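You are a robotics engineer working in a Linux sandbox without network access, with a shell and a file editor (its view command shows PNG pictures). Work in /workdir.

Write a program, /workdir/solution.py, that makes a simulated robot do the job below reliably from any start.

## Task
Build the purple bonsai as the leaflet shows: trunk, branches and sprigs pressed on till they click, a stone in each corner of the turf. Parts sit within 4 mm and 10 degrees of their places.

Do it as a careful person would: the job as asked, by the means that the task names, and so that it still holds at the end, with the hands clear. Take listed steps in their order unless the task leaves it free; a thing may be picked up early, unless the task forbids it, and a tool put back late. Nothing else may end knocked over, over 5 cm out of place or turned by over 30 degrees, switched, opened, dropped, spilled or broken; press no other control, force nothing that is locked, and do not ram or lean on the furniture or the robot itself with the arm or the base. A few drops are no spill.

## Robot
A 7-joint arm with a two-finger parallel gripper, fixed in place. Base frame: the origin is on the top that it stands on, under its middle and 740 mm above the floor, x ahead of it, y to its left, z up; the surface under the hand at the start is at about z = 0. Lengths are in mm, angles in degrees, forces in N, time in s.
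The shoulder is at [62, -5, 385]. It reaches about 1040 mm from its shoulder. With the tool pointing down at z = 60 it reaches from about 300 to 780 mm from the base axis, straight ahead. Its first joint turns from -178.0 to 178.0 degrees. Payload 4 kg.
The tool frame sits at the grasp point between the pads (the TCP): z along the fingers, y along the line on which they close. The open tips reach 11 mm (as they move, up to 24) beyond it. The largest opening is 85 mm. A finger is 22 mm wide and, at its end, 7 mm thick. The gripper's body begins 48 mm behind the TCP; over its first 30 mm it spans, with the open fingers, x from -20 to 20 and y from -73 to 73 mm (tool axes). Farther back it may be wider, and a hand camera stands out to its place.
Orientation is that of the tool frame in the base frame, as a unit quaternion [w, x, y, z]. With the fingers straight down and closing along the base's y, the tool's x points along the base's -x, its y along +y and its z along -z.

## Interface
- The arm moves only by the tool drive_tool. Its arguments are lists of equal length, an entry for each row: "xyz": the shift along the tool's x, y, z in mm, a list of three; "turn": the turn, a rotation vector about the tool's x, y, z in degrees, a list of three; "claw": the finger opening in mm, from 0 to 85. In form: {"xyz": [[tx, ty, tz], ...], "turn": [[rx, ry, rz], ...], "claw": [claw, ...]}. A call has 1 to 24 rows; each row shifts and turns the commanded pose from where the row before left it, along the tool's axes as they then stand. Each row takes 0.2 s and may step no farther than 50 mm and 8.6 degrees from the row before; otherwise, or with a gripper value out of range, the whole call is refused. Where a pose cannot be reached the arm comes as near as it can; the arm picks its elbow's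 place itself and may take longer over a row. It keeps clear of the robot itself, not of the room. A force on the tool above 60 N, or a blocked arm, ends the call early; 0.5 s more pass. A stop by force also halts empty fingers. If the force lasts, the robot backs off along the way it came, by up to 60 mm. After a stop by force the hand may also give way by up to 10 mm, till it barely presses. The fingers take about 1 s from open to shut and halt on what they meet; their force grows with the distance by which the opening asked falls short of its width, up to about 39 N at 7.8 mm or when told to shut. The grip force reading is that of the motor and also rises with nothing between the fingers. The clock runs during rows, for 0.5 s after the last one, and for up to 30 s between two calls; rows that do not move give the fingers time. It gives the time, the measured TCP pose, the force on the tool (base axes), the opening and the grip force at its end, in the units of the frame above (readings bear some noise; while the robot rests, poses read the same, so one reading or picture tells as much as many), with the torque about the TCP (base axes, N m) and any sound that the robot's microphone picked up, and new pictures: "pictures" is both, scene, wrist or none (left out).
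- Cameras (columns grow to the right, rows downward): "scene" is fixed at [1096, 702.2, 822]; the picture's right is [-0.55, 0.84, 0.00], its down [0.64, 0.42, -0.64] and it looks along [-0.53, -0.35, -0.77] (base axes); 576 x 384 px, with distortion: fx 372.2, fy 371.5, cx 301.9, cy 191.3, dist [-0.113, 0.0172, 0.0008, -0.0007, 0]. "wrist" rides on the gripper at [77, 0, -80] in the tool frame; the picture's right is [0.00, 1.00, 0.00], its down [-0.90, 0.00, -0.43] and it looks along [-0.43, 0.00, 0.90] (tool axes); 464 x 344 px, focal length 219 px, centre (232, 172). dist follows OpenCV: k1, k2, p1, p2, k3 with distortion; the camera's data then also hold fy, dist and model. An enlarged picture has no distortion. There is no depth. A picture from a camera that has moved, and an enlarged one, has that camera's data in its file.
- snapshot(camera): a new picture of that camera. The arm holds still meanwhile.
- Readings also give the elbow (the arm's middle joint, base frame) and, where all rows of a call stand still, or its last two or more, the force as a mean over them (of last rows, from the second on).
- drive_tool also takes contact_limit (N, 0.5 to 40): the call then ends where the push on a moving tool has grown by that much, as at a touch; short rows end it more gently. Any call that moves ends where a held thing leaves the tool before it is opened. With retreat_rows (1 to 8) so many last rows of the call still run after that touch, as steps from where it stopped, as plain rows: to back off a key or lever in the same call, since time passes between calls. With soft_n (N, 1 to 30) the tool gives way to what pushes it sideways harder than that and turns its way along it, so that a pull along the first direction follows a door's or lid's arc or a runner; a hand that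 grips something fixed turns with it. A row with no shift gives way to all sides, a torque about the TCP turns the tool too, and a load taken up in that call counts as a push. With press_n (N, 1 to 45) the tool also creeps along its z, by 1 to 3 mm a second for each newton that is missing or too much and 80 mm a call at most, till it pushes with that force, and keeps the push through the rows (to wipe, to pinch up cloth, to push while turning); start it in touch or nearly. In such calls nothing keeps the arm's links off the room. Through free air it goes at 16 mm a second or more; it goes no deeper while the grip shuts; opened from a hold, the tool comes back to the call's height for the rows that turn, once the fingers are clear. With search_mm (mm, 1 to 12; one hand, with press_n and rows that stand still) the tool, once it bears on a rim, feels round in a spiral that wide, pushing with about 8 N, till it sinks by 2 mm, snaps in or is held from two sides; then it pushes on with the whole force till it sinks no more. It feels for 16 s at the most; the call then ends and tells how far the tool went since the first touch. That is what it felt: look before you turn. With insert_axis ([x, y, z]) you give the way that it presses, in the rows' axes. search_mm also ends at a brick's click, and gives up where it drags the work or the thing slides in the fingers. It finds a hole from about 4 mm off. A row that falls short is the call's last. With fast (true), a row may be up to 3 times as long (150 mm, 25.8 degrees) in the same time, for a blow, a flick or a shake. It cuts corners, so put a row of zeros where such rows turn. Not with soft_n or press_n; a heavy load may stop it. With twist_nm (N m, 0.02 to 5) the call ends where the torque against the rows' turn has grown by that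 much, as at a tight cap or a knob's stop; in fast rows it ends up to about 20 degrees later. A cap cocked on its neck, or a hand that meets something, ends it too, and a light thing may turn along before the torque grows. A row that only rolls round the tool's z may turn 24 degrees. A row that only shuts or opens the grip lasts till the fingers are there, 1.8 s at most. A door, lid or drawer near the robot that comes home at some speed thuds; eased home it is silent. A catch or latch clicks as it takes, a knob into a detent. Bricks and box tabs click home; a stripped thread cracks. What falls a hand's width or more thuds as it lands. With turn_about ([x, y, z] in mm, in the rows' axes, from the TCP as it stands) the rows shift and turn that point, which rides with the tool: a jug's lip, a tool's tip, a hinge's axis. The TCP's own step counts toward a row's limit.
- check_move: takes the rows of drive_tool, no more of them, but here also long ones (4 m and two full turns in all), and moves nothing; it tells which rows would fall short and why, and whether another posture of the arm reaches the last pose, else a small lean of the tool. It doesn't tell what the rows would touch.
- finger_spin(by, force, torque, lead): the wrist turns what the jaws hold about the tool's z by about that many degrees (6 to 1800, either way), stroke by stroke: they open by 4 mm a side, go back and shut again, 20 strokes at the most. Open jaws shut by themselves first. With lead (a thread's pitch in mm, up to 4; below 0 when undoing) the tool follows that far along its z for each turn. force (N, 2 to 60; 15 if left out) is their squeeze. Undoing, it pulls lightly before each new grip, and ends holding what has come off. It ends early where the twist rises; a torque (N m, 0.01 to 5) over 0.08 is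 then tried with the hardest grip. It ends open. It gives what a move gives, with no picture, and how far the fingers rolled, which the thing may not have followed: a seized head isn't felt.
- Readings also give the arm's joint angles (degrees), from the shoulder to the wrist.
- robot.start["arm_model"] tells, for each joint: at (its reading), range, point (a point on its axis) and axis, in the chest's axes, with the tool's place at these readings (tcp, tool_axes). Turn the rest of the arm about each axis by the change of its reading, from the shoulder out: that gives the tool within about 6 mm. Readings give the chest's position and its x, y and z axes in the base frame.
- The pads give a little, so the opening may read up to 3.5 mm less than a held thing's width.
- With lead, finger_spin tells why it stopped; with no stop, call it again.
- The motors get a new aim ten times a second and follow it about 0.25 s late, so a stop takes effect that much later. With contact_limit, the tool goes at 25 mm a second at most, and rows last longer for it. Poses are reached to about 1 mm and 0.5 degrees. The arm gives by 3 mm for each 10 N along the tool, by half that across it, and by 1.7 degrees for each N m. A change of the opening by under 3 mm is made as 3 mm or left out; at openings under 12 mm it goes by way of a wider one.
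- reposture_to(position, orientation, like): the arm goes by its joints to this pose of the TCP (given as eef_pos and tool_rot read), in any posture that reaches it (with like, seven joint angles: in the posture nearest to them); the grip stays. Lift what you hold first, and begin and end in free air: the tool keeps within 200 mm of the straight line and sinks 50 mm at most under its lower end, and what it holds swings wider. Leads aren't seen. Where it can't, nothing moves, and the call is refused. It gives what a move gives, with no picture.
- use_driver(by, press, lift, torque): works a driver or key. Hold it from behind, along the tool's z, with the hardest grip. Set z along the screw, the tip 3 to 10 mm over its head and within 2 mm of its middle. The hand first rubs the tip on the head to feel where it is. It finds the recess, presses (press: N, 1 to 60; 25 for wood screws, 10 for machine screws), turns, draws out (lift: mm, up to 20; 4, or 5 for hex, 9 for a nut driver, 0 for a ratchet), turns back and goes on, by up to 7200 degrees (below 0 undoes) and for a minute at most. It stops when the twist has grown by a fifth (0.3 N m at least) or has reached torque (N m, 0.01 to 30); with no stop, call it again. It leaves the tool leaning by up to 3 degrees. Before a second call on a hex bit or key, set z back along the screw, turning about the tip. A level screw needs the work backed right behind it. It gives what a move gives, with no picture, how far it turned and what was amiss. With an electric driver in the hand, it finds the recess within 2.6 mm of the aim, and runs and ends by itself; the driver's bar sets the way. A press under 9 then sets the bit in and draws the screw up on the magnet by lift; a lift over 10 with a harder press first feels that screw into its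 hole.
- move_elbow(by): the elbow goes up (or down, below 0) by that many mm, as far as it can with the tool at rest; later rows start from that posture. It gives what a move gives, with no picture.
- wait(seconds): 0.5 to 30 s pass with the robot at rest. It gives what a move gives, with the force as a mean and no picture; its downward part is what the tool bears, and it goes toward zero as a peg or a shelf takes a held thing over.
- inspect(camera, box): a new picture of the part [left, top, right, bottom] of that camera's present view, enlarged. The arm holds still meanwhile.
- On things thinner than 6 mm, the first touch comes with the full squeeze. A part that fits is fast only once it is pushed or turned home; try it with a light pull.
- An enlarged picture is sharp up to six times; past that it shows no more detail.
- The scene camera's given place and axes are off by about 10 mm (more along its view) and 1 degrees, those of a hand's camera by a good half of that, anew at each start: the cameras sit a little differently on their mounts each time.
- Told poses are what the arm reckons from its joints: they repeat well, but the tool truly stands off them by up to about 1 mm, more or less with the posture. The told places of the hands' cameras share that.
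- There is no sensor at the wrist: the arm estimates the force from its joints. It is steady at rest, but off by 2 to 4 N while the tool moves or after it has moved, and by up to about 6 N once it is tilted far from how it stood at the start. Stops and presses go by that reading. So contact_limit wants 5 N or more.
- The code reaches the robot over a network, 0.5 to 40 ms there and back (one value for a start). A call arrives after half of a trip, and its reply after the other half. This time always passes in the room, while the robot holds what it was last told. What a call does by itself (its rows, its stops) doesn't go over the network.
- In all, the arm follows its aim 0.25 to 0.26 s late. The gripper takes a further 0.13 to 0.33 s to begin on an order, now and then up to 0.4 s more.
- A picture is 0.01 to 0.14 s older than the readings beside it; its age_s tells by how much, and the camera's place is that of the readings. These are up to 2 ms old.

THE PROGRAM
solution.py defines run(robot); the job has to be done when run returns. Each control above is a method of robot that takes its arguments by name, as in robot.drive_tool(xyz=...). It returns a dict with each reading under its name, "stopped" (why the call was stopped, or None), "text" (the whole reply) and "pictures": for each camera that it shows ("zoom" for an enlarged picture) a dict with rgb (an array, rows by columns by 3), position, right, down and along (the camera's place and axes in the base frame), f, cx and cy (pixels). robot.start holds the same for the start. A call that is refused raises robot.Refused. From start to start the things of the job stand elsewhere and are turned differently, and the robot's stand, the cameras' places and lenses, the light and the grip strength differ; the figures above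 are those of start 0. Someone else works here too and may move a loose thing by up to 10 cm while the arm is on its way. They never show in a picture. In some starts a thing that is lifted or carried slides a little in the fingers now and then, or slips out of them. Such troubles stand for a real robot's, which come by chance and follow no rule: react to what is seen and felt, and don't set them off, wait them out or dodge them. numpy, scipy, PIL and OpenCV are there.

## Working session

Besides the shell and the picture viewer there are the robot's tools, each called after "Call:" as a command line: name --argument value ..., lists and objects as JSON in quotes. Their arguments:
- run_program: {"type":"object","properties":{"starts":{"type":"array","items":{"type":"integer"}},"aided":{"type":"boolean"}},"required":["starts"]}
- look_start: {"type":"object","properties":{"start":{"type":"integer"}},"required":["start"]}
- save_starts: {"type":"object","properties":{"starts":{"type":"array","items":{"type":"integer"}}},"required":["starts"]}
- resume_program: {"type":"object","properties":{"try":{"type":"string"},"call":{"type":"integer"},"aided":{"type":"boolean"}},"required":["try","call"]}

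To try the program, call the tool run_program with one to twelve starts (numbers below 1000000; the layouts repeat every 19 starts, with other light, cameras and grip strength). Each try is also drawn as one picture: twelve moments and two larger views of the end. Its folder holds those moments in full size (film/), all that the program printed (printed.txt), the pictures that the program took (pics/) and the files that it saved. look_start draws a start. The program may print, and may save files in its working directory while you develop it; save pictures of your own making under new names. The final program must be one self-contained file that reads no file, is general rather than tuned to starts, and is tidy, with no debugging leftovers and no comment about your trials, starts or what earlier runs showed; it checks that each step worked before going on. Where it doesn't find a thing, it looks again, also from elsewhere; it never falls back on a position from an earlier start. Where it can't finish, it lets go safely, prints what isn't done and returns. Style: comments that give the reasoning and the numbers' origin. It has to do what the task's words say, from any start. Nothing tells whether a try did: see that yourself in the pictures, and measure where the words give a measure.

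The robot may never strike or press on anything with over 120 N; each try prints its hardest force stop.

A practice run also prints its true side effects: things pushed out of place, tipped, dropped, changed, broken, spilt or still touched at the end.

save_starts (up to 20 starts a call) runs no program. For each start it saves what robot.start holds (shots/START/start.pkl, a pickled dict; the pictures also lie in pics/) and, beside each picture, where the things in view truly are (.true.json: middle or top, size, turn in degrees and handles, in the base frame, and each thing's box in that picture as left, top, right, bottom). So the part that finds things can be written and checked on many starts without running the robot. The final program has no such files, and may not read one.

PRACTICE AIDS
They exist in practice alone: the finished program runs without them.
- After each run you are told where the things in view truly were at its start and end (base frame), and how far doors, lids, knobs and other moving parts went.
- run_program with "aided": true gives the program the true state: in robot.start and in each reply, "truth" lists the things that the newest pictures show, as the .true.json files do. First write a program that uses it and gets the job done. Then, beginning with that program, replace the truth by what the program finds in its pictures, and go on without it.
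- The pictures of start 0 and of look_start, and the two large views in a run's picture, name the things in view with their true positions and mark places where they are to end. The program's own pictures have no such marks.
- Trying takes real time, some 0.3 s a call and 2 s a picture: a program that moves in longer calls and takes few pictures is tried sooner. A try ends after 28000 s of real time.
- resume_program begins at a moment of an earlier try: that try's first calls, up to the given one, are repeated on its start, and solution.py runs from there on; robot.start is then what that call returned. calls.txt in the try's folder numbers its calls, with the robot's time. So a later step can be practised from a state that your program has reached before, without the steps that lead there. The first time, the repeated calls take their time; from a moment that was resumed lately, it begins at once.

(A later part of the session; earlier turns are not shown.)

```bash
cd /workdir && cat src/00_head.py src/20_vision.py
```

```text
from copy import copy
from functools import cached_property, lru_cache

import cv2
import numpy as np
from scipy import ndimage
from scipy.optimize import least_squares
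from scipy.sparse.csgraph import dijkstra
from scipy.spatial import ConvexHull, cKDTree
from scipy.spatial.transform import Rotation

# ---------------------------------------------------------------- geometry
# Poses are 4 x 4 matrices, lengths mm, angles degrees unless said otherwise.

EX, EY, UP = np.eye(3)


def unit(v):
    v = np.asarray(v, float)
    return v / np.maximum(np.linalg.norm(v, axis=-1, keepdims=True), 1e-12)


def norm(v):
    return np.linalg.norm(v, axis=-1)


def rot(vector):
    """Rotation matrix of a rotation vector in degrees."""
    return Rotation.from_rotvec(np.radians(vector)).as_matrix()


def rotvec(matrix):
    return np.degrees(Rotation.from_matrix(matrix).as_rotvec())


def pose(place=(0, 0, 0), axes=np.eye(3)):
    place, axes = np.asarray(place, float), np.asarray(axes, float)
    out = np.zeros(np.broadcast_shapes(place.shape[:-1], axes.shape[:-2]) + (4, 4))
    out[..., :3, :3], out[..., :3, 3], out[..., 3, 3] = axes, place, 1
    return out


def inv(T):
    back = np.swapaxes(T[..., :3, :3], -1, -2)
    return pose(-(back @ T[..., :3, 3:])[..., 0], back)


def apply(T, points):
    """Points (n x 3, or one) carried by a pose or by a stack of poses."""
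    points = np.asarray(points, float)
    if points.ndim == 1:
        return T[..., :3, :3] @ points + T[..., :3, 3]
    return points @ np.swapaxes(T[..., :3, :3], -1, -2) + T[..., None, :3, 3]


def shifted(T, by):
    return pose(T[..., :3, 3] + by, T[..., :3, :3])


def nudged(T, six, about=None):
    """T shifted by six[:3] and turned by six[3:] (base axes) about a point, by default its origin."""
    about = T[:3, 3] if about is None else about
    turn = rot(six[3:6])
    return pose(turn @ (T[:3, 3] - about) + about + six[:3], turn @ T[:3, :3])


def frame_zy(z, y):
    """Axes with this z, and y as near to the given one as can be."""
    z = unit(z)
    x = unit(np.cross(y, z))
    return np.stack([x, np.cross(z, x), np.broadcast_to(z, x.shape)], -1)


def heading(azimuth, elevation=0.0):
    a, e = np.broadcast_arrays(np.radians(azimuth), np.radians(elevation))
    return np.stack([np.cos(a) * np.cos(e), np.sin(a) * np.cos(e), np.sin(e)], -1)


def azimuth_of(v):
    return np.degrees(np.arctan2(v[..., 1], v[..., 0]))


def wrap(angle):
    return (angle + 180.0) % 360.0 - 180.0


def angle_between(a, b):
    return np.degrees(np.arccos(np.clip(np.sum(unit(a) * unit(b), -1), -1, 1)))


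def gap(A, B):
    """Distance and angle between two poses."""
    return norm(A[:3, 3] - B[:3, 3]), norm(rotvec(A[:3, :3].T @ B[:3, :3]))


def between(A, B, share):
    turn = rotvec(A[:3, :3].T @ B[:3, :3])
    return pose(A[:3, 3] + share * (B[:3, 3] - A[:3, 3]), A[:3, :3] @ rot(share * turn))


# ---------------------------------------------------------------- pictures and model fitting

# The hand camera's nominal place and axes (right, down, along) in the tool frame, from the robot's description.
NOMINAL_MOUNT = pose([77, 0, -80], frame_zy([-0.4305, 0, 0.9026], [-0.9026, 0, -0.4305]))
MOUNT_PLAY = np.array([6, 6, 12, 0.7, 0.7, 0.7])  # its mounting error, from the same source
ARM_PLAY = np.array([0.3, 0.3, 0.3, 0.05, 0.05, 0.05])  # how far a told tool pose is off, from posture to posture
SCENE_DOUBT = np.array([15, 15, 15, 1, 1, 1])  # the scene camera's mounting error
SCENE_PLAY = np.array([1, 1, 1, 0.1, 0.1, 0.1])  # what is left of it after calibrating

# For each colour, the mix of red, green and blue that drops across its outline against wood, turf or black.
COLOUR_MIX = {
    "black": (-0.7, -0.3, 0), "white": (0, 0.2, 0.8), "grey": (0.5, 0, 0.5), "green": (-1.0, 1.3, -0.3),
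    "red": (0.8, -1.0, 0.2), "yellow": (0.4, 0.6, -1.2), "blue": (-0.7, 0, 0.7),
    "stone": (0, 0, 0), "lilac": (0, 0, 0),  # told by their hue instead, as their shaded sides are darker than the table
    "hidden": (0, 0, 0),  # hides what is behind it, but its own outline is not trusted
}
COLOURS = list(COLOUR_MIX)


def colour_masks(rgb):
    """How far each pixel is inside each colour class. Ratios of channels stand changes of light: the wood has
    red : green : blue of about 1 : 0.83 : 0.61, its shadows are browner, and white has 1 : 0.97 : 0.9."""
    r, g, b = cv2.split(cv2.GaussianBlur(rgb, (0, 0), 0.6) + 5)
    bright = max(np.percentile(r[::4, ::4], 85), 150)
    warm = (b / r)[::4, ::4][(r > 0.6 * bright)[::4, ::4]]
    warm = warm[(warm > 0.45) & (warm < 0.76)]
    pale = 1.25 * np.clip(np.median(warm) if warm.size > 300 else 0.62, 0.57, 0.68)  # between wood and white, in this light
    # A stem has 1.45 : 1 : 1.3 in the light, but 1.35 to 1.8 : 1 : 0.97 in its crown's shade; leaves are deeper purple.
    lilac = np.maximum((np.minimum(r, b) / g - 1.1) / 0.07, np.minimum.reduce([(b / g - 0.86) / 0.06, (r / g - 1.24) / 0.06, (2.1 - r / b) / 0.2]))
    return dict(
        white=np.minimum.reduce([(b / r - pale) / 0.04, (r / g - 0.87) / 0.04, (g / bright - 0.55) / 0.08]),
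        black=np.minimum((0.55 - r / bright) / 0.08, (0.3 * r + 4 - np.abs(r - b)) / 5),
        wood=np.minimum.reduce([(pale - b / r) / 0.04, (1 - g / r) / 0.03, (g / r - 0.6) / 0.05, (r / bright - 0.4) / 0.08]),
        lilac=lilac,
        purple=(np.minimum(r, b) / g - 1.55) / 0.15,
        stem=np.minimum(lilac, (1.6 - (r + b) / 2 / g) / 0.07),
        pallor=b / r * np.clip(r / bright / 0.6, 0, 1),  # not a class: stones are paler than the table, boards less pale
        green=(g / np.maximum(r, b) - 1.07) / 0.07,
        red=np.minimum((r / np.maximum(g, b) - 1.85) / 0.2, (r - 60) / 15),
        yellow=np.minimum.reduce([(g / b - 2.1) / 0.25, (g / r - 0.68) / 0.04, (r - 70) / 15]),
        blue=np.minimum((b / r - 1.5) / 0.2, (g / r - 1.1) / 0.1))


class View:
    """A picture with its camera, the tool's pose at the time, and the body of the robot, which hides things in it.
    The scene camera has no mount on the hand."""

    def __init__(self, picture, screen, tool, mount=None):
        self.rgb = picture["rgb"].astype(np.float32)
        self.size = np.array(self.rgb.shape[1::-1])
        self.focal = np.array([picture["f"], picture.get("fy", picture["f"])])
        self.centre = np.array([picture["cx"], picture["cy"]]) - 0.5  # told from the corner of the first pixel
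        self.dist = np.array(picture.get("dist", [0] * 5), float)
        self.tool, self.screens, self.fixed = tool, [screen], mount is None
        self.pose = told_camera(picture) if self.fixed else tool @ mount
        self.play = SCENE_PLAY if self.fixed else ARM_PLAY
        self.masks = {}

    def behind(self, screens):
        """The same view with more things in it that only hide others."""
        view = copy(self)
        view.screens, view.masks = self.screens + screens, {}
        return view

    def mask(self, colour):
        """A picture that is 1 where the colour is, -1 where it is not, and 0 where the view is hidden."""
        if not self.masks:
            free = (paint(self, [])[0] < 0).astype(np.float32)
            self.masks = {name: np.clip(value, -1, 1) * free for name, value in colour_masks(self.rgb).items()}
            self.masks["open"] = free
        return self.masks[colour]

    def probe(self, colour, points, leeway=0):
        """The colour's mask at these points; 0 outside the picture. With leeway, it falls off over so many mm."""
        pixels, depth = self.project(points)
        if not leeway:
            return sample(self.mask(colour), pixels, 0) * (depth > 5)
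        if (colour, "distance") not in self.masks:
            self.masks[colour, "distance"] = cv2.distanceTransform((self.mask(colour) <= 0).astype(np.uint8), cv2.DIST_L2, 3)
        miss = sample(self.masks[colour, "distance"], pixels) * depth / self.focal[0]
        return np.maximum(1 - 2 * miss / leeway, -1) * self.probe("open", points)

    def blobs(self, colour, least=3):
        """Middles and areas of the patches of a colour, the largest first."""
        _, _, stats, middles = cv2.connectedComponentsWithStats((self.mask(colour) > 0).astype(np.uint8))
        order = 1 + np.argsort(-stats[1:, cv2.CC_STAT_AREA])
        order = order[stats[order, cv2.CC_STAT_AREA] >= least]
        return middles[order], stats[order, cv2.CC_STAT_AREA]

    def project(self, points):
        """Pixels and depths of points."""
        local = (points - self.pose[:3, 3]) @ self.pose[:3, :3]
        depth = local[..., 2]
        flat = local[..., :2] / np.maximum(depth, 1.0)[..., None]
        if self.dist.any():
            r2 = np.minimum(np.sum(flat ** 2, -1, keepdims=True), 2.0)
            flat = flat * (1 + self.dist[0] * r2 + self.dist[1] * r2 ** 2)
        return flat * self.focal + self.centre, depth

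    def rays(self, pixels):
        bent = (np.asarray(pixels, float) - self.centre) / self.focal
        flat = bent
        for _ in range(8 if self.dist.any() else 0):
            r2 = np.sum(flat ** 2, -1, keepdims=True)
            flat = bent / (1 + self.dist[0] * r2 + self.dist[1] * r2 ** 2)
        return unit(np.concatenate([flat, np.ones_like(flat[..., :1])], -1) @ self.pose[:3, :3].T)

    def on_level(self, pixels, z):
        """Where the rays of these pixels meet the level z."""
        rays = self.rays(pixels)
        return self.pose[:3, 3] + rays * ((z - self.pose[2, 3]) / np.minimum(rays[..., 2], -0.02))[..., None]

    def shows(self, points, border=2):
        pixels, depth = self.project(points)
        return (depth > 5) & np.all((pixels >= border) & (pixels <= self.size - 1 - border), -1)


def told_camera(picture):
    axes = np.stack([picture["right"], picture["down"], picture["along"]], 1)
    return pose(picture["position"], Rotation.from_matrix(axes).as_matrix())


def sample(image, pixels, outside=None):
    """The image's values at pixel positions of any shape, interpolated."""
    flat = np.ascontiguousarray(np.clip(pixels, -1e4, 1e4), np.float32).reshape(-1, 2)
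    width = 1024  # remap wants a two-dimensional map of moderate size
    grid = np.zeros((len(flat) // width + 1, width, 2), np.float32)
    grid.reshape(-1, 2)[:len(flat)] = flat
    mode = dict(borderMode=cv2.BORDER_REPLICATE) if outside is None else dict(borderValue=(outside,) * 4)
    values = cv2.remap(image, grid, None, cv2.INTER_LINEAR, **mode)
    return values.reshape((-1,) + image.shape[2:])[:len(flat)].reshape(pixels.shape[:-1] + image.shape[2:])


def ring(centre, radius, count=32):
    return np.asarray(centre, float) + radius * heading(np.arange(count) * 360.0 / count)


def drum(x, y, low, high, radius, top_radius=None, count=32):
    """The corners of an upright cylinder or cone."""
    return np.vstack([ring([x, y, low], radius, count), ring([x, y, high], top_radius or radius, count)])


def block(xs, ys, zs):
    return np.array([[x, y, z] for x in xs for y in ys for z in zs], float)


class Shape:
    """What a thing looks like: convex solids (colour, corners) and black limbs, chains of balls (x, y, z, radius)."""

    def __init__(self, solids, limbs=()):
        self.solids = [(COLOURS.index(colour), np.asarray(corners, float)) for colour, corners in solids]
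        self.limbs = [np.asarray(limb, float) for limb in limbs]

    def pieces(self, eye):
        """Convex pieces (colour, corners) that have the thing's outline as seen from this point of its frame."""
        out = list(self.solids)
        circle = ring([0, 0, 0], 1.0, 16)
        for limb in self.limbs:
            facing = frame_zy(limb[:, :3] - eye, unit([0.31, 0.83, 0.47]))
            discs = limb[:, None, :3] + limb[:, 3, None, None] * (circle @ np.swapaxes(facing, 1, 2))
            out += [(COLOURS.index("black"), discs[k:k + 2].reshape(-1, 3)) for k in range(len(limb) - 1)]
        return out


class Body:
    """A shape at a pose: in the base frame or, if held, in the tool frame. A fit may move it by about `play`
    (three shifts, three turns, one standard deviation, along its frame's parent axes); None keeps it still."""

    def __init__(self, shape, at, play=None, held=False, pivot=(0, 0, 0)):
        self.shape, self.pose, self.held, self.pivot = shape, at, held, np.array(pivot, float)
        self.play = None if play is None else np.array(play, float)
        self.focus = np.inf  # only the outline within this distance of the pivot counts
        self.match, self.seen, self.seen_in = 0.0, 0, []

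    def placed(self, view):
        return view.tool @ self.pose if self.held else self.pose


def screen_of(solids, at=np.eye(4), held=False):
    return Body(Shape([("hidden", corners) for corners in solids]), at, held=held)


def paint(view, bodies):
    """Paints the pieces of the bodies and the view's screens from far to near. Returns the picture of piece numbers (-1: none) and the pieces
    as (body number, piece number, colour, corners, pixels, outline's corner numbers)."""
    pieces = []
    for number, body in enumerate(bodies + view.screens):
        T = body.placed(view)
        for index, (colour, corners) in enumerate(body.shape.pieces(apply(inv(T), view.pose[:3, 3]))):
            colour = colour if number < len(bodies) else COLOURS.index("hidden")
            corners = apply(T, corners)
            pixels, depth = view.project(corners)
            if depth.min() > 5 and (pixels.max(0) > 0).all() and (pixels.min(0) < view.size).all():
                hull = cv2.convexHull(pixels.astype(np.float32), returnPoints=False)[:, 0]
                pieces.append((norm(corners - view.pose[:3, 3]).max(), (number, index, colour, corners, pixels, hull)))
    pieces = [piece for _, piece in sorted(pieces, key=lambda p: -p[0])]
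    label = np.full(view.size[::-1], -1, np.int32)
    for k, (_, _, _, _, pixels, hull) in enumerate(pieces):
        cv2.fillConvexPoly(label, np.round(np.clip(pixels[hull], -3e4, 3e4) * 16).astype(np.int32), k, shift=4)
    return label, pieces


def outline(view, bodies, spacing=4.0):
    """Points along the visible outlines, a few pixels apart, as a dict of arrays; None if there are none."""
    label, pieces = paint(view, bodies)
    rows = []
    for k, (number, index, colour, corners, pixels, hull) in enumerate(pieces):
        if COLOURS[colour] == "hidden" or len(hull) < 3:
            continue
        after = np.roll(hull, -1)
        side = pixels[after] - pixels[hull]
        length = norm(side)
        ends = np.cumsum(length)
        along = np.arange((k * 0.618 % 1) * spacing, ends[-1], spacing)
        edge = np.searchsorted(ends, along)
        share = 1 - (ends[edge] - along) / np.maximum(length[edge], 1e-9)
        rows.append(np.column_stack([
            corners[hull[edge]] + share[:, None] * (corners[after[edge]] - corners[hull[edge]]),
            unit(side[edge, ::-1] * [1, -1]), np.tile([number, index, colour], (len(edge), 1)),
            hull[edge], after[edge], share]))
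    if not rows:
        return None
    rows = np.vstack(rows)
    rows = rows[view.shows(rows[:, :3], 5)]
    pixels, normal, colour = view.project(rows[:, :3])[0], rows[:, 3:5], rows[:, 7]
    colour_of = np.array([p[2] for p in pieces] + [-1])

    def colour_at(offset):
        u, v = np.round(pixels + offset * normal).astype(int).T
        return colour_of[label[v, u]]

    # Only edges count that have the piece's colour on their inside and another one outside.
    outside, hidden = colour_at(1.6), COLOURS.index("hidden")
    keep = (colour_at(-1.2) == colour) & (outside != hidden) & (outside != colour) & (colour_at(3.5) != colour)
    if not keep.any():
        return None
    rows, mixes = rows[keep], np.array(list(COLOUR_MIX.values()))
    return dict(point=rows[:, :3], normal=rows[:, 3:5], body=rows[:, 5].astype(int), piece=rows[:, 6].astype(int),
                stone=rows[:, 7] == COLOURS.index("stone"), lilac=rows[:, 7] == COLOURS.index("lilac"),
                mix=mixes[rows[:, 7].astype(int)] - mixes[outside[keep]], corners=rows[:, 8:10].astype(int), share=rows[:, 10])


def measure_outline(view, bodies, reach):
    """The outline's points, each with how far outside it (pixels, within reach mm) the picture has its edge,
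    how clear that edge is (0 to 1) and how that distance changes as the point moves (pixels per mm)."""
    o = outline(view, bodies)
    if o is None:
        return None
    pixels, depth = view.project(o["point"])
    o["scale"] = view.focal[0] / depth
    step = np.maximum(reach * o["scale"] / 10, 0.4)
    ticks = np.arange(-12, 13)
    line = sample(view.rgb, pixels[:, None] + (step[:, None] * ticks)[..., None] * o["normal"][:, None])

    def fall(profile):
        return np.pad(profile[:, :-4] + profile[:, 1:-3] - profile[:, 3:-1] - profile[:, 4:], ((0, 0), (2, 2)), "edge") / 2

    drop = fall(np.einsum("nkc,nc->nk", line, o["mix"]))
    r, g, b = (line[o["stone"]] + 5).transpose(2, 0, 1)
    drop[o["stone"]] = 250 * fall(b / np.maximum(r, g)) + 0.3 * np.abs(fall(g))
    r, g, b = (line[o["lilac"]] + 8).transpose(2, 0, 1)
    hue = 200 * fall((r + b) / 2 / g)
    drop[o["lilac"]] = hue + np.clip(0.4 * np.abs(fall(g)), 0, 3 * np.maximum(hue, 0))
    best = np.clip(np.argmax(drop * np.exp(-0.5 * (ticks / 9) ** 2), 1), 3, 21)
    left, middle, right = (drop[np.arange(len(best)), best + k] for k in (-1, 0, 1))
    fine = np.clip(0.5 * (right - left) / np.maximum(2 * middle - left - right, 1e-3), -1, 1)
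    o["offset"] = (ticks[best] + fine) * step
    o["clear"] = np.clip((middle / np.minimum(step / 0.7, 1) - 8) / 30, 0, 1)  # grain makes drops of up to 8 levels
    slope = np.sum(o["normal"] * (pixels - view.centre) / view.focal, 1)
    o["pull"] = o["scale"][:, None] * (np.column_stack([o["normal"], -slope]) @ view.pose[:3, :3].T)
    return o


def twist_rows(o, rows, about, axes=np.eye(3)):
    """How the offsets of these rows change with a shift (mm) and a turn (degrees) about a point, along given axes."""
    pull = o["pull"][rows]
    return np.hstack([pull @ axes, np.radians(np.cross(o["point"][rows] - about, pull)) @ axes])


def fit(bodies, views, reaches=(3, 2, 1.2, 0.8, 0.6), mount=None):
    """Moves the bodies till their outlines lie on the pictures' edges, searching less far in each round.
    Each view's camera may give a little. With a mount, that is fitted too and returned."""
    count = len(bodies)
    first_view = 6 * count + 6
    # Blur fattens a view's outlines by some 0.4 pixels, and a grip makes a sprig's stem look up to 0.6 mm leaner.
    play = np.concatenate([np.full(6, 1e-4) if b.play is None else b.play for b in bodies]
                          + [MOUNT_PLAY if mount is not None else np.full(6, 1e-4)]
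                          + [np.r_[view.play, 0.4, 0.6] for view in views])
    state = np.zeros(len(play))
    starts, tools = [b.pose for b in bodies], [v.tool for v in views]
    cameras = [v.pose for v in views]
    first_mount = mount
    for reach in list(reaches) + [None]:
        H, g = np.diag(play ** -2.0), -state / play ** 2
        good, seen = np.zeros((2, len(views), count))
        for k, view in enumerate(views):
            o = measure_outline(view, bodies, reach or reaches[-1])
            if o is None:
                continue
            J = np.zeros((len(o["offset"]), len(play)))
            column, counts = first_view + 8 * k, np.ones(len(J), bool)
            for number, body in enumerate(bodies):
                rows, pivot = o["body"] == number, apply(body.placed(view), body.pivot)
                counts[rows] = norm(o["point"][rows] - pivot) < body.focus
                J[rows, 6 * number:6 * number + 6] = twist_rows(o, rows, pivot, view.tool[:3, :3] if body.held else np.eye(3))
                if view.fixed or not body.held:
                    J[rows, column:column + 6] = -twist_rows(o, rows, (cameras[k] if view.fixed else tools[k])[:3, 3])
                J[rows, column + 7] = body.held * o["lilac"][rows] * o["scale"][rows]
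            if not view.fixed:
                J[:, 6 * count:first_view] = -twist_rows(o, slice(None), view.pose[:3, 3], view.tool[:3, :3])
            J[:, column + 6] = np.hypot(1, 0.6 * o["scale"])  # the models too are fat or lean, by some 0.2 mm
            error = o["offset"] - J[:, column + 6:column + 8] @ state[column + 6:column + 8]
            width = np.maximum(0.3 * (reach or reaches[-1]) * o["scale"], 0.5)
            weight = counts * o["clear"] / (1 + (error / width) ** 2) ** 2 / np.maximum(width, 1.0) ** 2
            H += J.T @ (J * weight[:, None])
            g += J.T @ (weight * error)
            np.add.at(good[k], o["body"], counts & (o["clear"] > 0.2) & (np.abs(error) < np.maximum(0.55 * o["scale"], 0.9)))
            np.add.at(seen[k], o["body"], counts)
        if reach is None:
            break
        state += np.linalg.solve(H, g)
        for number, body in enumerate(bodies):
            body.pose = nudged(starts[number], state[6 * number:6 * number + 6], apply(starts[number], body.pivot))
        if mount is not None:
            mount = nudged(first_mount, state[6 * count:first_view])
        for k, view in enumerate(views):
            give = state[first_view + 8 * k:]
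            if view.fixed:
                view.pose = nudged(cameras[k], give)
            else:
                view.tool = nudged(tools[k], give)
                view.pose = view.tool @ (inv(tools[k]) @ cameras[k] if mount is None else mount)
    for number, body in enumerate(bodies):
        body.seen, body.seen_in = int(seen[:, number].sum()), good[:, number].astype(int)
        body.match = good[:, number].sum() / max(body.seen, 1)
    DEV["H"] = H  # DEV
    for view, tool, camera in zip(views, tools, cameras):
        view.fitted = view.pose
        view.tool, view.pose = tool, camera if mount is None or view.fixed else tool @ mount
    return mount
```

```bash
cd /workdir && cat src/40_parts.py src/60_arm.py
```

```text
PIN_LENGTH, PEG_LENGTH = 11.5, 13.0
ALL_ROUND = np.arange(0, 360, 15.0)


def drum_balls(x, y, low, high, radius):
    """Balls (x, y, z, radius) that fill an upright cylinder, for collision checks."""
    r = min(radius, (high - low) / 2, max(0.42 * radius, 4.0))
    levels = np.linspace(low + r, high - r, int((high - low - 2 * r) / r) + 2)
    count = int(np.ceil(2 * np.pi * (radius - r) / r)) if radius - r > 2 else 0
    if count == 0:
        return np.array([[x, y, z, radius] for z in np.clip(levels, low + radius / 2, high - radius / 2)])
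    middles = np.vstack([ring([x, y, z], radius - r, count) for z in levels] + [[x, y, low + r], [x, y, high - r]])
    return np.column_stack([middles, np.full(len(middles), r)])


def chain_balls(chain, spacing=4.0):
    chain = np.asarray(chain, float)
    along = np.r_[0, np.cumsum(norm(np.diff(chain[:, :3], axis=0)))]
    at = np.linspace(0, along[-1], int(along[-1] / spacing) + 2)
    return np.column_stack([np.interp(at, along, column) for column in chain.T])


def loop_balls(corners, radius, spacing):
    return chain_balls([(*corner, radius) for corner in (*corners, corners[0])], spacing)


def placed_balls(T, balls):
    return np.column_stack([apply(T, balls[:, :3]), balls[:, 3]])


def grips_on(middle, axis, width, cost, depths=(6, 13)):
    """Ways to pinch a cylinder: the closing line turned round its axis, the fingers leant about that line (at 0
    they point against the axis), their tips so deep past the middle. A slanting pad reaches deeper with its corner,
    so its tip may stay short. Rows of (tool pose, width, cost)."""
    axis = unit(axis)
    first = frame_zy(-axis, EY if abs(axis[1]) < 0.9 else EX)
    grips = []
    for lean in np.arange(-120, 121, 15.0):  # no hand gets at a part's place from below
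        across, along = abs(np.sin(np.radians(lean))), abs(np.cos(np.radians(lean)))
        for depth in depths:
            least = depth == min(depths)
            depth -= 9 * along * least * (across > 0.6)
            grips += [(pose(middle, rot(axis * turn) @ first @ rot([0, lean, 0])) @ pose([0, 0, depth - tip_depth(width)]),
                       width, cost + 0.4 * least) for turn in ALL_ROUND]
    return grips


def presses_on(top, width, turns, leans):
    """Ways to set the fingertips' lowest edge on a level face, with what stands on it (so wide) between them."""
    return [(pose(top, rot(turn * UP) @ rot(180 * EX) @ rot(lean * EY)) @ pose([11 * np.sign(lean), 0, -tip_depth(width)]),
             width, abs(lean) / 15) for turn in turns for lean in leans]


def columns(rows):
    return dict(zip(("tool", "width", "cost"), map(np.array, zip(*rows))))


class Kind:
    """A sort of part: its look, its bulk, and how to hold it. The `firm` grips serve to put it in its place, the
    `presses` to push it home from above. The `holds` (x, y, z, radius) are where it can be pinched anyhow, to lay
    it down another way."""

    def __init__(self, name, shape, balls, firm=(), holds=(), presses=(), spare=12, pins=(), core=None, collars=()):
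        self.name, self.shape, self.balls, self.spare, self.pins = name, shape, np.vstack(balls), spare, pins
        self.firm, self.presses, self.holds = columns(firm), columns(presses), np.array(holds, float)
        self.core, self.collars = core, dict(collars)
        self.middle = (self.balls[:, :3].min(0) + self.balls[:, :3].max(0)) / 2
        self.reach = np.max(norm(self.balls[:, :3] - self.middle) + self.balls[:, 3])

    @cached_property
    def grips(self):
        return self.pinches(*self.firm.values())

    def pinches(self, tools, widths, costs):
        """Those grips that really pinch the part, and whose hand clears it when coming in `spare` mm wider."""
        # Limbs are bent and knotty: the pads meet whatever stands out most between them.
        x, y, z = apply(inv(tools), self.balls[:, :3]).transpose(2, 0, 1)
        tip = tip_depth(widths)[:, None]
        aside = np.hypot(np.maximum(np.abs(x) - 11, 0), np.maximum(np.abs(z - tip + 19) - 19, 0))
        between_pads = (aside < self.balls[:, 3]) & (np.abs(y) < widths[:, None] / 2 + 8)
        bulge = np.sqrt(np.maximum(self.balls[:, 3] ** 2 - aside ** 2, 0))
        high, low = np.where(between_pads, y + bulge, -99).max(1), np.where(between_pads, y - bulge, 99).min(1)
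        knotty = high - low - widths
        tools = tools @ pose(np.outer((high + low) / 2 * (knotty > 1), EY))
        free = knotty < (9 if self is STONE else 6)
        widths = widths + 3 * np.ceil(np.maximum(knotty - 1, 0) / 3)
        for width in np.unique(widths[free]):
            rows = free & (widths == width)
            gaps = [gap_to_balls(tools[rows], width, self.balls, slice(2, None), most=5) + 1]
            gaps += [gap_to_balls(tools[rows] @ pose([0, 0, -back]), width + self.spare, self.balls, most=5)
                     for back in (0, 15, 30, 50)]
            free[rows] = np.min(gaps, 0) > 2.5
        return dict(tool=tools[free], width=widths[free], cost=(costs + 0.2 * np.maximum(knotty, 0))[free])

    @cached_property
    def rests(self):
        """The poses in which it lies on a level top at z = 0, its middle over the origin. They are the faces of its
        hull that have the centre of mass well inside. A sprig lies on its crown's side."""
        if self is STONE:
            return np.eye(4)[None]
        if self is SPRIG:
            return pose([-30, 0, 21.5], rot(90 * EY) @ axis_turns(UP, np.array([0, 35, 145, 180, 215, 325])))
        corners = np.vstack([corners for _, corners in self.shape.pieces(np.array([1e4, 0, 0]))])
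        centre = np.average(self.balls[:, :3], 0, self.balls[:, 3] ** 2)
        faces_down = []
        for plane in ConvexHull(corners).equations:
            T = pose(axes=frame_zy(-plane[:3], unit([0.31, 0.83, 0.47])).T)
            points = apply(T, corners - centre)
            feet = points[points[:, 2] < points[:, 2].min() + 0.5, :2]
            inside = -ConvexHull(feet, qhull_options="QJ").equations[:, 2].max() if len(feet) > 3 else 0
            if inside > 7 and -points[:, 2].min() < 42:  # with less it rolls off the socket's round edge
                faces_down.append((inside, shifted(T, np.r_[-apply(T, self.middle)[:2], -apply(T, corners)[:, 2].min()])))
        rests = []
        for _, T in sorted(faces_down, key=lambda face: -face[0]):
            if all(angle_between(T[2, :3], other[2, :3]) > 20 for other in rests):
                rests.append(T)
        return np.array(rests)

    @cached_property
    def propped(self):
        """On a bare top a branch rolls over. With its main limb on a board's edge it stands on its socket, leaning by
        under 10 degrees. This is that pose, with the origin under the point that bears on the board."""
        for lean in np.arange(0, 15, 0.25):
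            T = nudged(np.eye(4), [0, 0, 0, 0, lean, 0], 10.4 * EX)
            x, y, z, radius = min(placed_balls(T, chain_balls(self.shape.limbs[0])), key=lambda ball: ball[2] - ball[3])
            if z - radius < BOARD_TOP:
                return shifted(T, [-x, -y, 0])


def twig_solids(x, y, z):
    """A twig's end: a black cup with its top at z, and the green pin on it."""
    return [("green", drum(x, y, z, z + PIN_LENGTH, 2.35, count=16)), ("black", drum(x, y, z - 7.8, z, 4.35, 5.75, 16))]


def twig_balls(x, y, z):
    return np.vstack([chain_balls([(x, y, z, 2.4), (x, y, z + PIN_LENGTH - 2, 2.4)], 3), [x, y, z - 3.5, 6]])


def limb_holds(limbs):
    return [(*ball[:3], round(ball[3])) for limb in limbs for ball in chain_balls(limb, 9)[1:] if ball[3] > 3]


def branch_kind(name, colour, limbs, pins):
    """Held by its socket, a branch takes the press straight along the peg. Held by its main limb, it can only be set
    on the peg, and best with the socket near by and on the hand camera's side."""
    solids = [(colour, drum(0, 0, 0, 10.2, 10.37)), ("black", drum(0, 0, 10.2, 25, 10.15))]
    balls = [drum_balls(0, 0, 0, 25, 10.3)] + [chain_balls(limb) for limb in limbs] + [twig_balls(*pin) for pin in pins]
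    holds = limb_holds(limbs) + [(0, 0, z, 10.5) for z in (6, 10, 14, 18)] + [(x, y, z - 3, 5.5) for x, y, z in pins]
    firm = grips_on([0, 0, 15], UP, 21, 0)
    for before, ball, after in zip(*(np.array(limbs[0])[k:] for k in range(3))):
        if 15 < ball[0] < 62:
            firm += [(tool, width, cost + 2.0 * (tool[0, 0] > 0))
                     for tool, width, cost in grips_on(ball[:3], (after - before)[:3], 12, 2.5 + ball[0] / 30, (8,))]
    return Kind(name, Shape(solids + [s for pin in pins for s in twig_solids(*pin)], limbs), balls, firm, holds,
                presses_on([0, 0, 25], 13, (0, 180), (-24, -12, 0, 12, 24)), pins=pins, collars={colour: (0, 0, 5)})


# The tops of the trunk's collars, with the heading of the branch that goes on each; and its own pin.
STUBS = {"red": ((-40, 0, 62), 180), "yellow": ((42, 0, 82), 0), "blue": ((-2, 42, 102), 90)}
TRUNK_TIP = (0, -12, 166)


def trunk_kind():
    """It is held by its upper stem, as the planter's rim leaves no room at its foot. Held by a collar, it can only
    be set on its peg: a push so far off the axis would jam it."""
    solids = [("black", drum(0, 0, 0, 39, 15.5))] + twig_solids(*TRUNK_TIP)
    balls = [drum_balls(0, 0, 0, 39, 15.5), twig_balls(*TRUNK_TIP)] + [chain_balls(limb) for limb in TRUNK_LIMBS]
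    holds = limb_holds(TRUNK_LIMBS) + [(0, 0, z, 15.5) for z in (8, 16, 24, 32)] + [(*(TRUNK_TIP - 3 * UP), 5.5)]
    stem = np.array(TRUNK_LIMBS[0])
    firm = [grip for k in (7, 10, 11) for grip in grips_on(stem[k, :3], stem[k + 1, :3] - stem[k - 1, :3], round(2 * stem[k, 3]), 0)]
    for colour, ((x, y, z), _) in STUBS.items():
        solids += [(colour, drum(x, y, z - 7.9, z, 10.45)), ("black", drum(x, y, z - 12.9, z - 7.9, 7.5, 10.05)),
                   ("hidden", block((x - 4.3, x + 4.3), (y - 4.3, y + 4.3), (z, z + PEG_LENGTH)))]  # mirrors its surroundings
        balls += [drum_balls(x, y, z - 10, z, 10.45), drum_balls(x, y, z, z + PEG_LENGTH, 5)]
        holds += 2 * [(x, y, z - 4, 10.5)] + [(x, y, z + 6, 4.5)]
        firm += grips_on([x, y, z - 4], UP, 21, 2.5, depths=(7, 12))
    return Kind("trunk", Shape(solids, TRUNK_LIMBS), balls, firm, holds, presses_on(TRUNK_TIP, 5, ALL_ROUND, (-15, 0, 15)),
                pins=[TRUNK_TIP], collars={colour: top - 4 * UP for colour, (top, _) in STUBS.items()})


CROWN = np.array([0, 0, 43.0])  # the middle of a sprig's crown, which is 42 mm thick and 36 mm long


class SprigShape(Shape):
    """The smooth stem is what can be measured; the ragged crown only hides it. A grip flattens the stem too (along y)."""

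    def __init__(self, squeeze=1.0, crown=((21, 12), (28, 22), (43, 26), (58, 21), (65, 9))):
        super().__init__([("lilac", drum(0, 0, 0, 24, 5.9) * [1, squeeze, 1]),
                          ("hidden", np.vstack([ring([0, 0, z], radius, 16) for z, radius in crown]))])

    def pieces(self, eye):
        """Seen at under 17 degrees, the stem's end mirrors what is behind it. Then only the near side is lilac."""
        (colour, stem), crown = self.solids
        if not 0 < -unit(eye)[2] < 0.3:
            return self.solids
        lines = stem.reshape(2, -1, 3).swapaxes(0, 1)
        staves = np.concatenate([lines, np.roll(lines, -1, 0)], 1)
        near = np.cross(staves[:, 2] - staves[:, 0], eye - staves[:, 0])[:, 2] < 0
        return [(colour, stave) for stave in staves[near]] + [crown]


def sprig_shape(squeeze=1.0):
    return SprigShape(squeeze, ((22, 9), (30, 17), (43, 20), (56, 17), (61, 9)))


def sprig_kind():
    # Only a stem that leans toward the hand camera is seen past the crown.
    firm = [(tool, width, cost + 2.0 * np.clip(1 + tool[2, 0] / 0.4, 0, 1) + 1.0 * (tool[2, 2] > 0.1))
            for tool, width, cost in grips_on(CROWN, UP, 42, 0, depths=(8, 14))]
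    return Kind("sprig", sprig_shape(), [drum_balls(0, 0, 24, 60, 21.5), drum_balls(0, 0, 0, 26, 6)], firm,
                [(0, 0, 35, 21), (*CROWN, 21), (0, 0, 51, 21), (0, 0, 8, 6)], presses_on([0, 0, 60], 0, ALL_ROUND, (-40, -20, 0, 20, 40)), spare=14)


def stone_kind():
    balls = [[x, y, 10, 10] for x in (-7, 0, 7) for y in (-3.3, 3.3)]
    # From above, as tilted pads would roll it. Across, it is widest 14 mm up, so the fingertips may stay above its
    # middle and clear the rim in a corner of the turf. Along, it is widest in the middle and squirts out of such a grip.
    firm = [(pose([0, 0, 10], rot(turn * UP) @ rot(180 * EX) @ rot(lean * EY)) @ pose([0, 0, depth - abs(lean) / 15 - tip_depth(width)]),
             width, cost + abs(lean) / 30)
            for turns, width, depth, cost in (((0, 180), 27, 2, 0), ((0, 180), 27, -1, 4), ((90, 270), 35, 3.5, 1))
            for turn in turns for lean in (-30, -15, 0, 15, 30)]
    return Kind("stone", Shape([("stone", STONE_CORNERS)]), [balls], firm, [(0, 0, 10, 13.5)], spare=9)


def rounded(a, b, radius, z):
    """The outline of a level rectangle with half sides a and b and round corners."""
    return np.vstack([[sx * (a - radius), sy * (b - radius), z] + radius * heading(np.arange(0, 91, 15.0) + 90 * quarter)
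                      for quarter, (sx, sy) in enumerate([(1, 1), (-1, 1), (-1, -1), (1, -1)])])


# The planter's origin is the middle of its foot; its label faces -y, and the peg stands 10 mm left of the middle.
TURF, RIM = 56.0, 73.7
TRUNK_SEAT = pose([-10, 0, 64.6])
STONE_PLACES = [pose([x, y, TURF]) for x in (-74, 74) for y in (-34, 34)]


def planter_kind():
    lip = np.vstack([rounded(113, 68.1, 12.6, RIM), rounded(114.7, 69.8, 14.3, RIM - 1.7), rounded(114.7, 69.8, 14.3, 58.4)])
    pot = np.vstack([rounded(108, 63, 14, 58.4), rounded(100, 55, 14, 0)])
    shape = Shape([("white", lip), ("hidden", pot), ("grey", drum(-10, 0, 64.4, 64.6, 19.2))])
    walls = [loop_balls(rounded(110.4, 65.4, 10, RIM - 4.5), 4.6, 5), loop_balls(rounded(108.5, 63.5, 10, 60), 6.3, 8)]
    return Kind("planter", shape, walls + [drum_balls(-10, 0, 52, 64.6, 19.2), drum_balls(-10, 0, 64, 82, 7.5)],
                core=block((-108, 108), (-63, 63), (0, TURF - 1)))


def board_kind(name, a, b, pegs, radius):
    """A board 14 mm thick with half sides a and b, and pegs 13 mm high. Its edges are faint, hence 2 mm more bulk."""
    core = block((-a, a), (-b, b), (0, BOARD_TOP))
    balls = [loop_balls(block((5 - a, a - 5), (5 - b, b - 5), [7])[[0, 1, 3, 2]], 7, 6)]
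    balls += [[[x, y, z, radius] for z in (17, 23)] for x, y in pegs]
    return Kind(name, Shape([]), balls, pins=[(x, y, BOARD_TOP + 4) for x, y in pegs], core=core)


BOARD_TOP = 14.0
BOARDS = [board_kind("sprig board", 100, 135, block((-75, 0, 75), (-112.5, -37.5, 37.5, 112.5), [0])[:, :2], 4),
          board_kind("branch board", 115, 150, [(-76, 85), (65, 75), (30, -6), (-33, -121)], 8)]


PLANTER, STONE, TRUNK, SPRIG = planter_kind(), stone_kind(), trunk_kind(), sprig_kind()
BRANCHES = {
    "red": branch_kind("long branch", "red", LONG_LIMBS, [(100, 0, 44), (57, 34, 56), (52, -34, 62)]),
    "yellow": branch_kind("short branch", "yellow", SHORT_LIMBS, [(84, 0, 42), (40, -34, 54), (42, 34, 60)]),
    "blue": branch_kind("forked branch", "blue", FORKED_LIMBS, [(72, 0, 44), (26, 31, 58), (30, -31, 62)])}


class Part(Body):
    def __init__(self, kind, at, play=(4, 4, 4, 6, 6, 6)):
        super().__init__(kind.shape, at, play, pivot=kind.middle)
        self.kind, self.views = kind, []
        self.tried, self.failures = [], 0  # the grips that have failed on it, and how often it has as a whole

    @property
    def on_peg(self):
        """Whether it stands upright on a board."""
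        return self.kind is not STONE and self.pose[2, 2] > 0.99 and abs(self.pose[2, 3] - BOARD_TOP) < 5

    @property
    def middle(self):
        return apply(self.pose, self.kind.middle)

    @property
    def balls(self):
        return placed_balls(self.pose, self.kind.balls)


# ---------------------------------------------------------------- driving the arm

class Arm:
    """The robot's controls, with what has to be remembered between calls."""

    def __init__(self, robot):
        self.robot, self.reading = robot, robot.start
        self.kin = Kinematics(robot.start)
        self.aim = self.tool  # rows count from the commanded pose, not from the measured one
        self.claw = 85.0
        self.mount = NOMINAL_MOUNT
        self.scene = View(robot.start["pictures"]["scene"], robot_body(self.kin, self.joints, self.opening), self.tool)
        self.wrist = robot.start["pictures"]["wrist"]
        self.settled, self.scene_is_calibrated = True, False
        self.clicks = 0  # how many snaps the microphone has heard

    @property
    def tool(self):
        w, x, y, z = self.reading["tool_rot"]
        return pose(self.reading["eef_pos"], Rotation.from_quat([x, y, z, w]).as_matrix())

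    @property
    def joints(self):
        return np.array(self.reading["joint angles"], float)

    @property
    def opening(self):
        return float(self.reading["grip_width"])

    @property
    def force(self):
        return np.array(self.reading["ft_force"], float)

    def call(self, control, **arguments):
        try:
            self.reading = getattr(self.robot, control)(**arguments)
        except self.robot.Refused as refusal:
            raise Trouble(f"{control} was refused: {refusal}") from None
        self.settled = False
        DEV["cpu"] = time.process_time()  # DEV
        self.listen(self.reading)
        log(control, {k: v for k, v in arguments.items() if k not in ("xyz", "turn", "claw", "like", "orientation", "position")}, "->", brief(self.reading))  # DEV
        return self.reading["stopped"]

    def listen(self, reply):
        heard = [line for line in reply["text"].splitlines() if line.startswith("heard")]
        self.clicks += sum(line.count("snap") + line.count("click") for line in heard)

    def drive(self, poses, **options):
        """Rows through these poses. Returns why the call was stopped, or None."""
        steps = inv(np.array([self.aim, *poses[:-1]])) @ np.array(poses)
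        stopped = self.call("drive_tool", xyz=steps[:, :3, 3].tolist(), turn=rotvec(steps[:, :3, :3]).tolist(),
                            claw=[self.claw] * len(poses), **options)
        self.aim = self.tool if stopped or "press_n" in options or gap(self.tool, poses[-1])[0] > 6 else poses[-1]
        return stopped

    def line(self, target, step=25.0, **options):
        """Straight to a pose, ending with a still row in which the arm catches up."""
        distance, angle = gap(self.aim, target)
        count = int(np.clip(np.ceil(max(distance / step, angle / 6)), 1, 23))
        return self.drive([between(self.aim, target, k / count) for k in range(1, count + 1)] + [target], **options)

    def glide(self, target, step=25.0):
        """A straight move that should meet nothing."""
        stopped = self.line(target, step)
        if stopped or gap(self.tool, target)[0] > 6:
            raise Trouble(f"a straight move fell short ({stopped})")
        self.settled = True

    def ease(self):
        """After a push the arm is still wound up; it gives 1.5 to 3 mm for each 10 N."""
        for _ in range(4):
            if self.force[2] > 6:
                self.drive([shifted(self.aim, 0.17 * self.force[2] * UP)] * 2)

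    def grip(self, opening):
        opening = float(np.clip(opening, 0, 85))
        if opening != self.claw:
            self.claw = opening
            self.drive([self.aim])

    def rest(self):
        if not self.settled:
            self.call("wait", seconds=0.5)
            self.settled = True

    def follow(self, route):
        """Goes through postures in short hops. On a long one the robot may choose a way of its own, which takes no
        account of the room."""
        for goal in route:
            start = self.joints
            hops = int(max(np.abs(goal - start) @ JOINT_WEIGHT / 70, np.abs(goal - start).max() / 45)) + 1
            for share in np.arange(1, hops + 1) / hops:
                self.hop(start + share * (goal - start))

    def hop(self, q, splits=2):
        target = self.kin.forward(q)
        x, y, z, w = Rotation.from_matrix(target[:3, :3]).as_quat().tolist()
        t0, q0 = self.reading["t"] + time.process_time() - DEV.get("cpu", 0), self.joints  # DEV
        try:
            stopped = self.call("reposture_to", position=target[:3, 3].tolist(), orientation=[w, x, y, z], like=q.tolist())
        except Trouble:
            log("   REFUSED hop", q0, q)  # DEV
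            if splits == 0:
                raise
            self.hop((self.joints + q) / 2, splits - 1)
            return self.hop(q, splits - 1)
        log("   dq", (self.joints - q).round(), "dt %.1f" % (self.reading["t"] - t0), q0.round(), q.round())  # DEV
        self.aim = target
        if stopped or gap(self.tool, target)[0] > 10:
            self.aim = self.tool
            raise Trouble(f"the arm was stopped on its way ({stopped or 'it met something'})")

    def camera(self):
        """The hand camera as it stands, without a new picture."""
        return View(self.wrist, hand_body(self.opening), self.tool, self.mount)

    def look(self, at=None, radius=None, camera="wrist"):
        """A new picture: the whole view, or enlarged to show a ball of this radius round a point."""
        self.rest()
        whole = self.camera() if camera == "wrist" else self.scene
        if at is None or not whole.shows(at):
            reply = self.robot.snapshot(camera=camera)
        else:
            middle, depth = whole.project(at)
            share = np.clip(2 * radius * whole.focal[1] / depth / whole.size[1], 1 / 6, 1)
            corner = np.clip(middle - share * whole.size / 2, 0, (1 - share) * whole.size)
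            reply = self.robot.inspect(camera=camera, box=[*corner.tolist(), *(corner + share * whole.size).tolist()])
        self.listen(reply)
        self.reading = dict(self.reading, t=reply.get("t", self.reading["t"])); DEV["cpu"] = time.process_time()  # DEV
        picture = reply["pictures"].get("zoom") or reply["pictures"][camera]
        DEV["truth"] = reply.get("truth")  # DEV
        if camera == "wrist":
            view = View(picture, hand_body(self.opening), self.tool, self.mount)
        else:
            view = View(picture, robot_body(self.kin, self.joints, self.opening), self.tool)
            view.pose = self.scene.pose
        keep(view, picture, self)  # DEV
        return view
```

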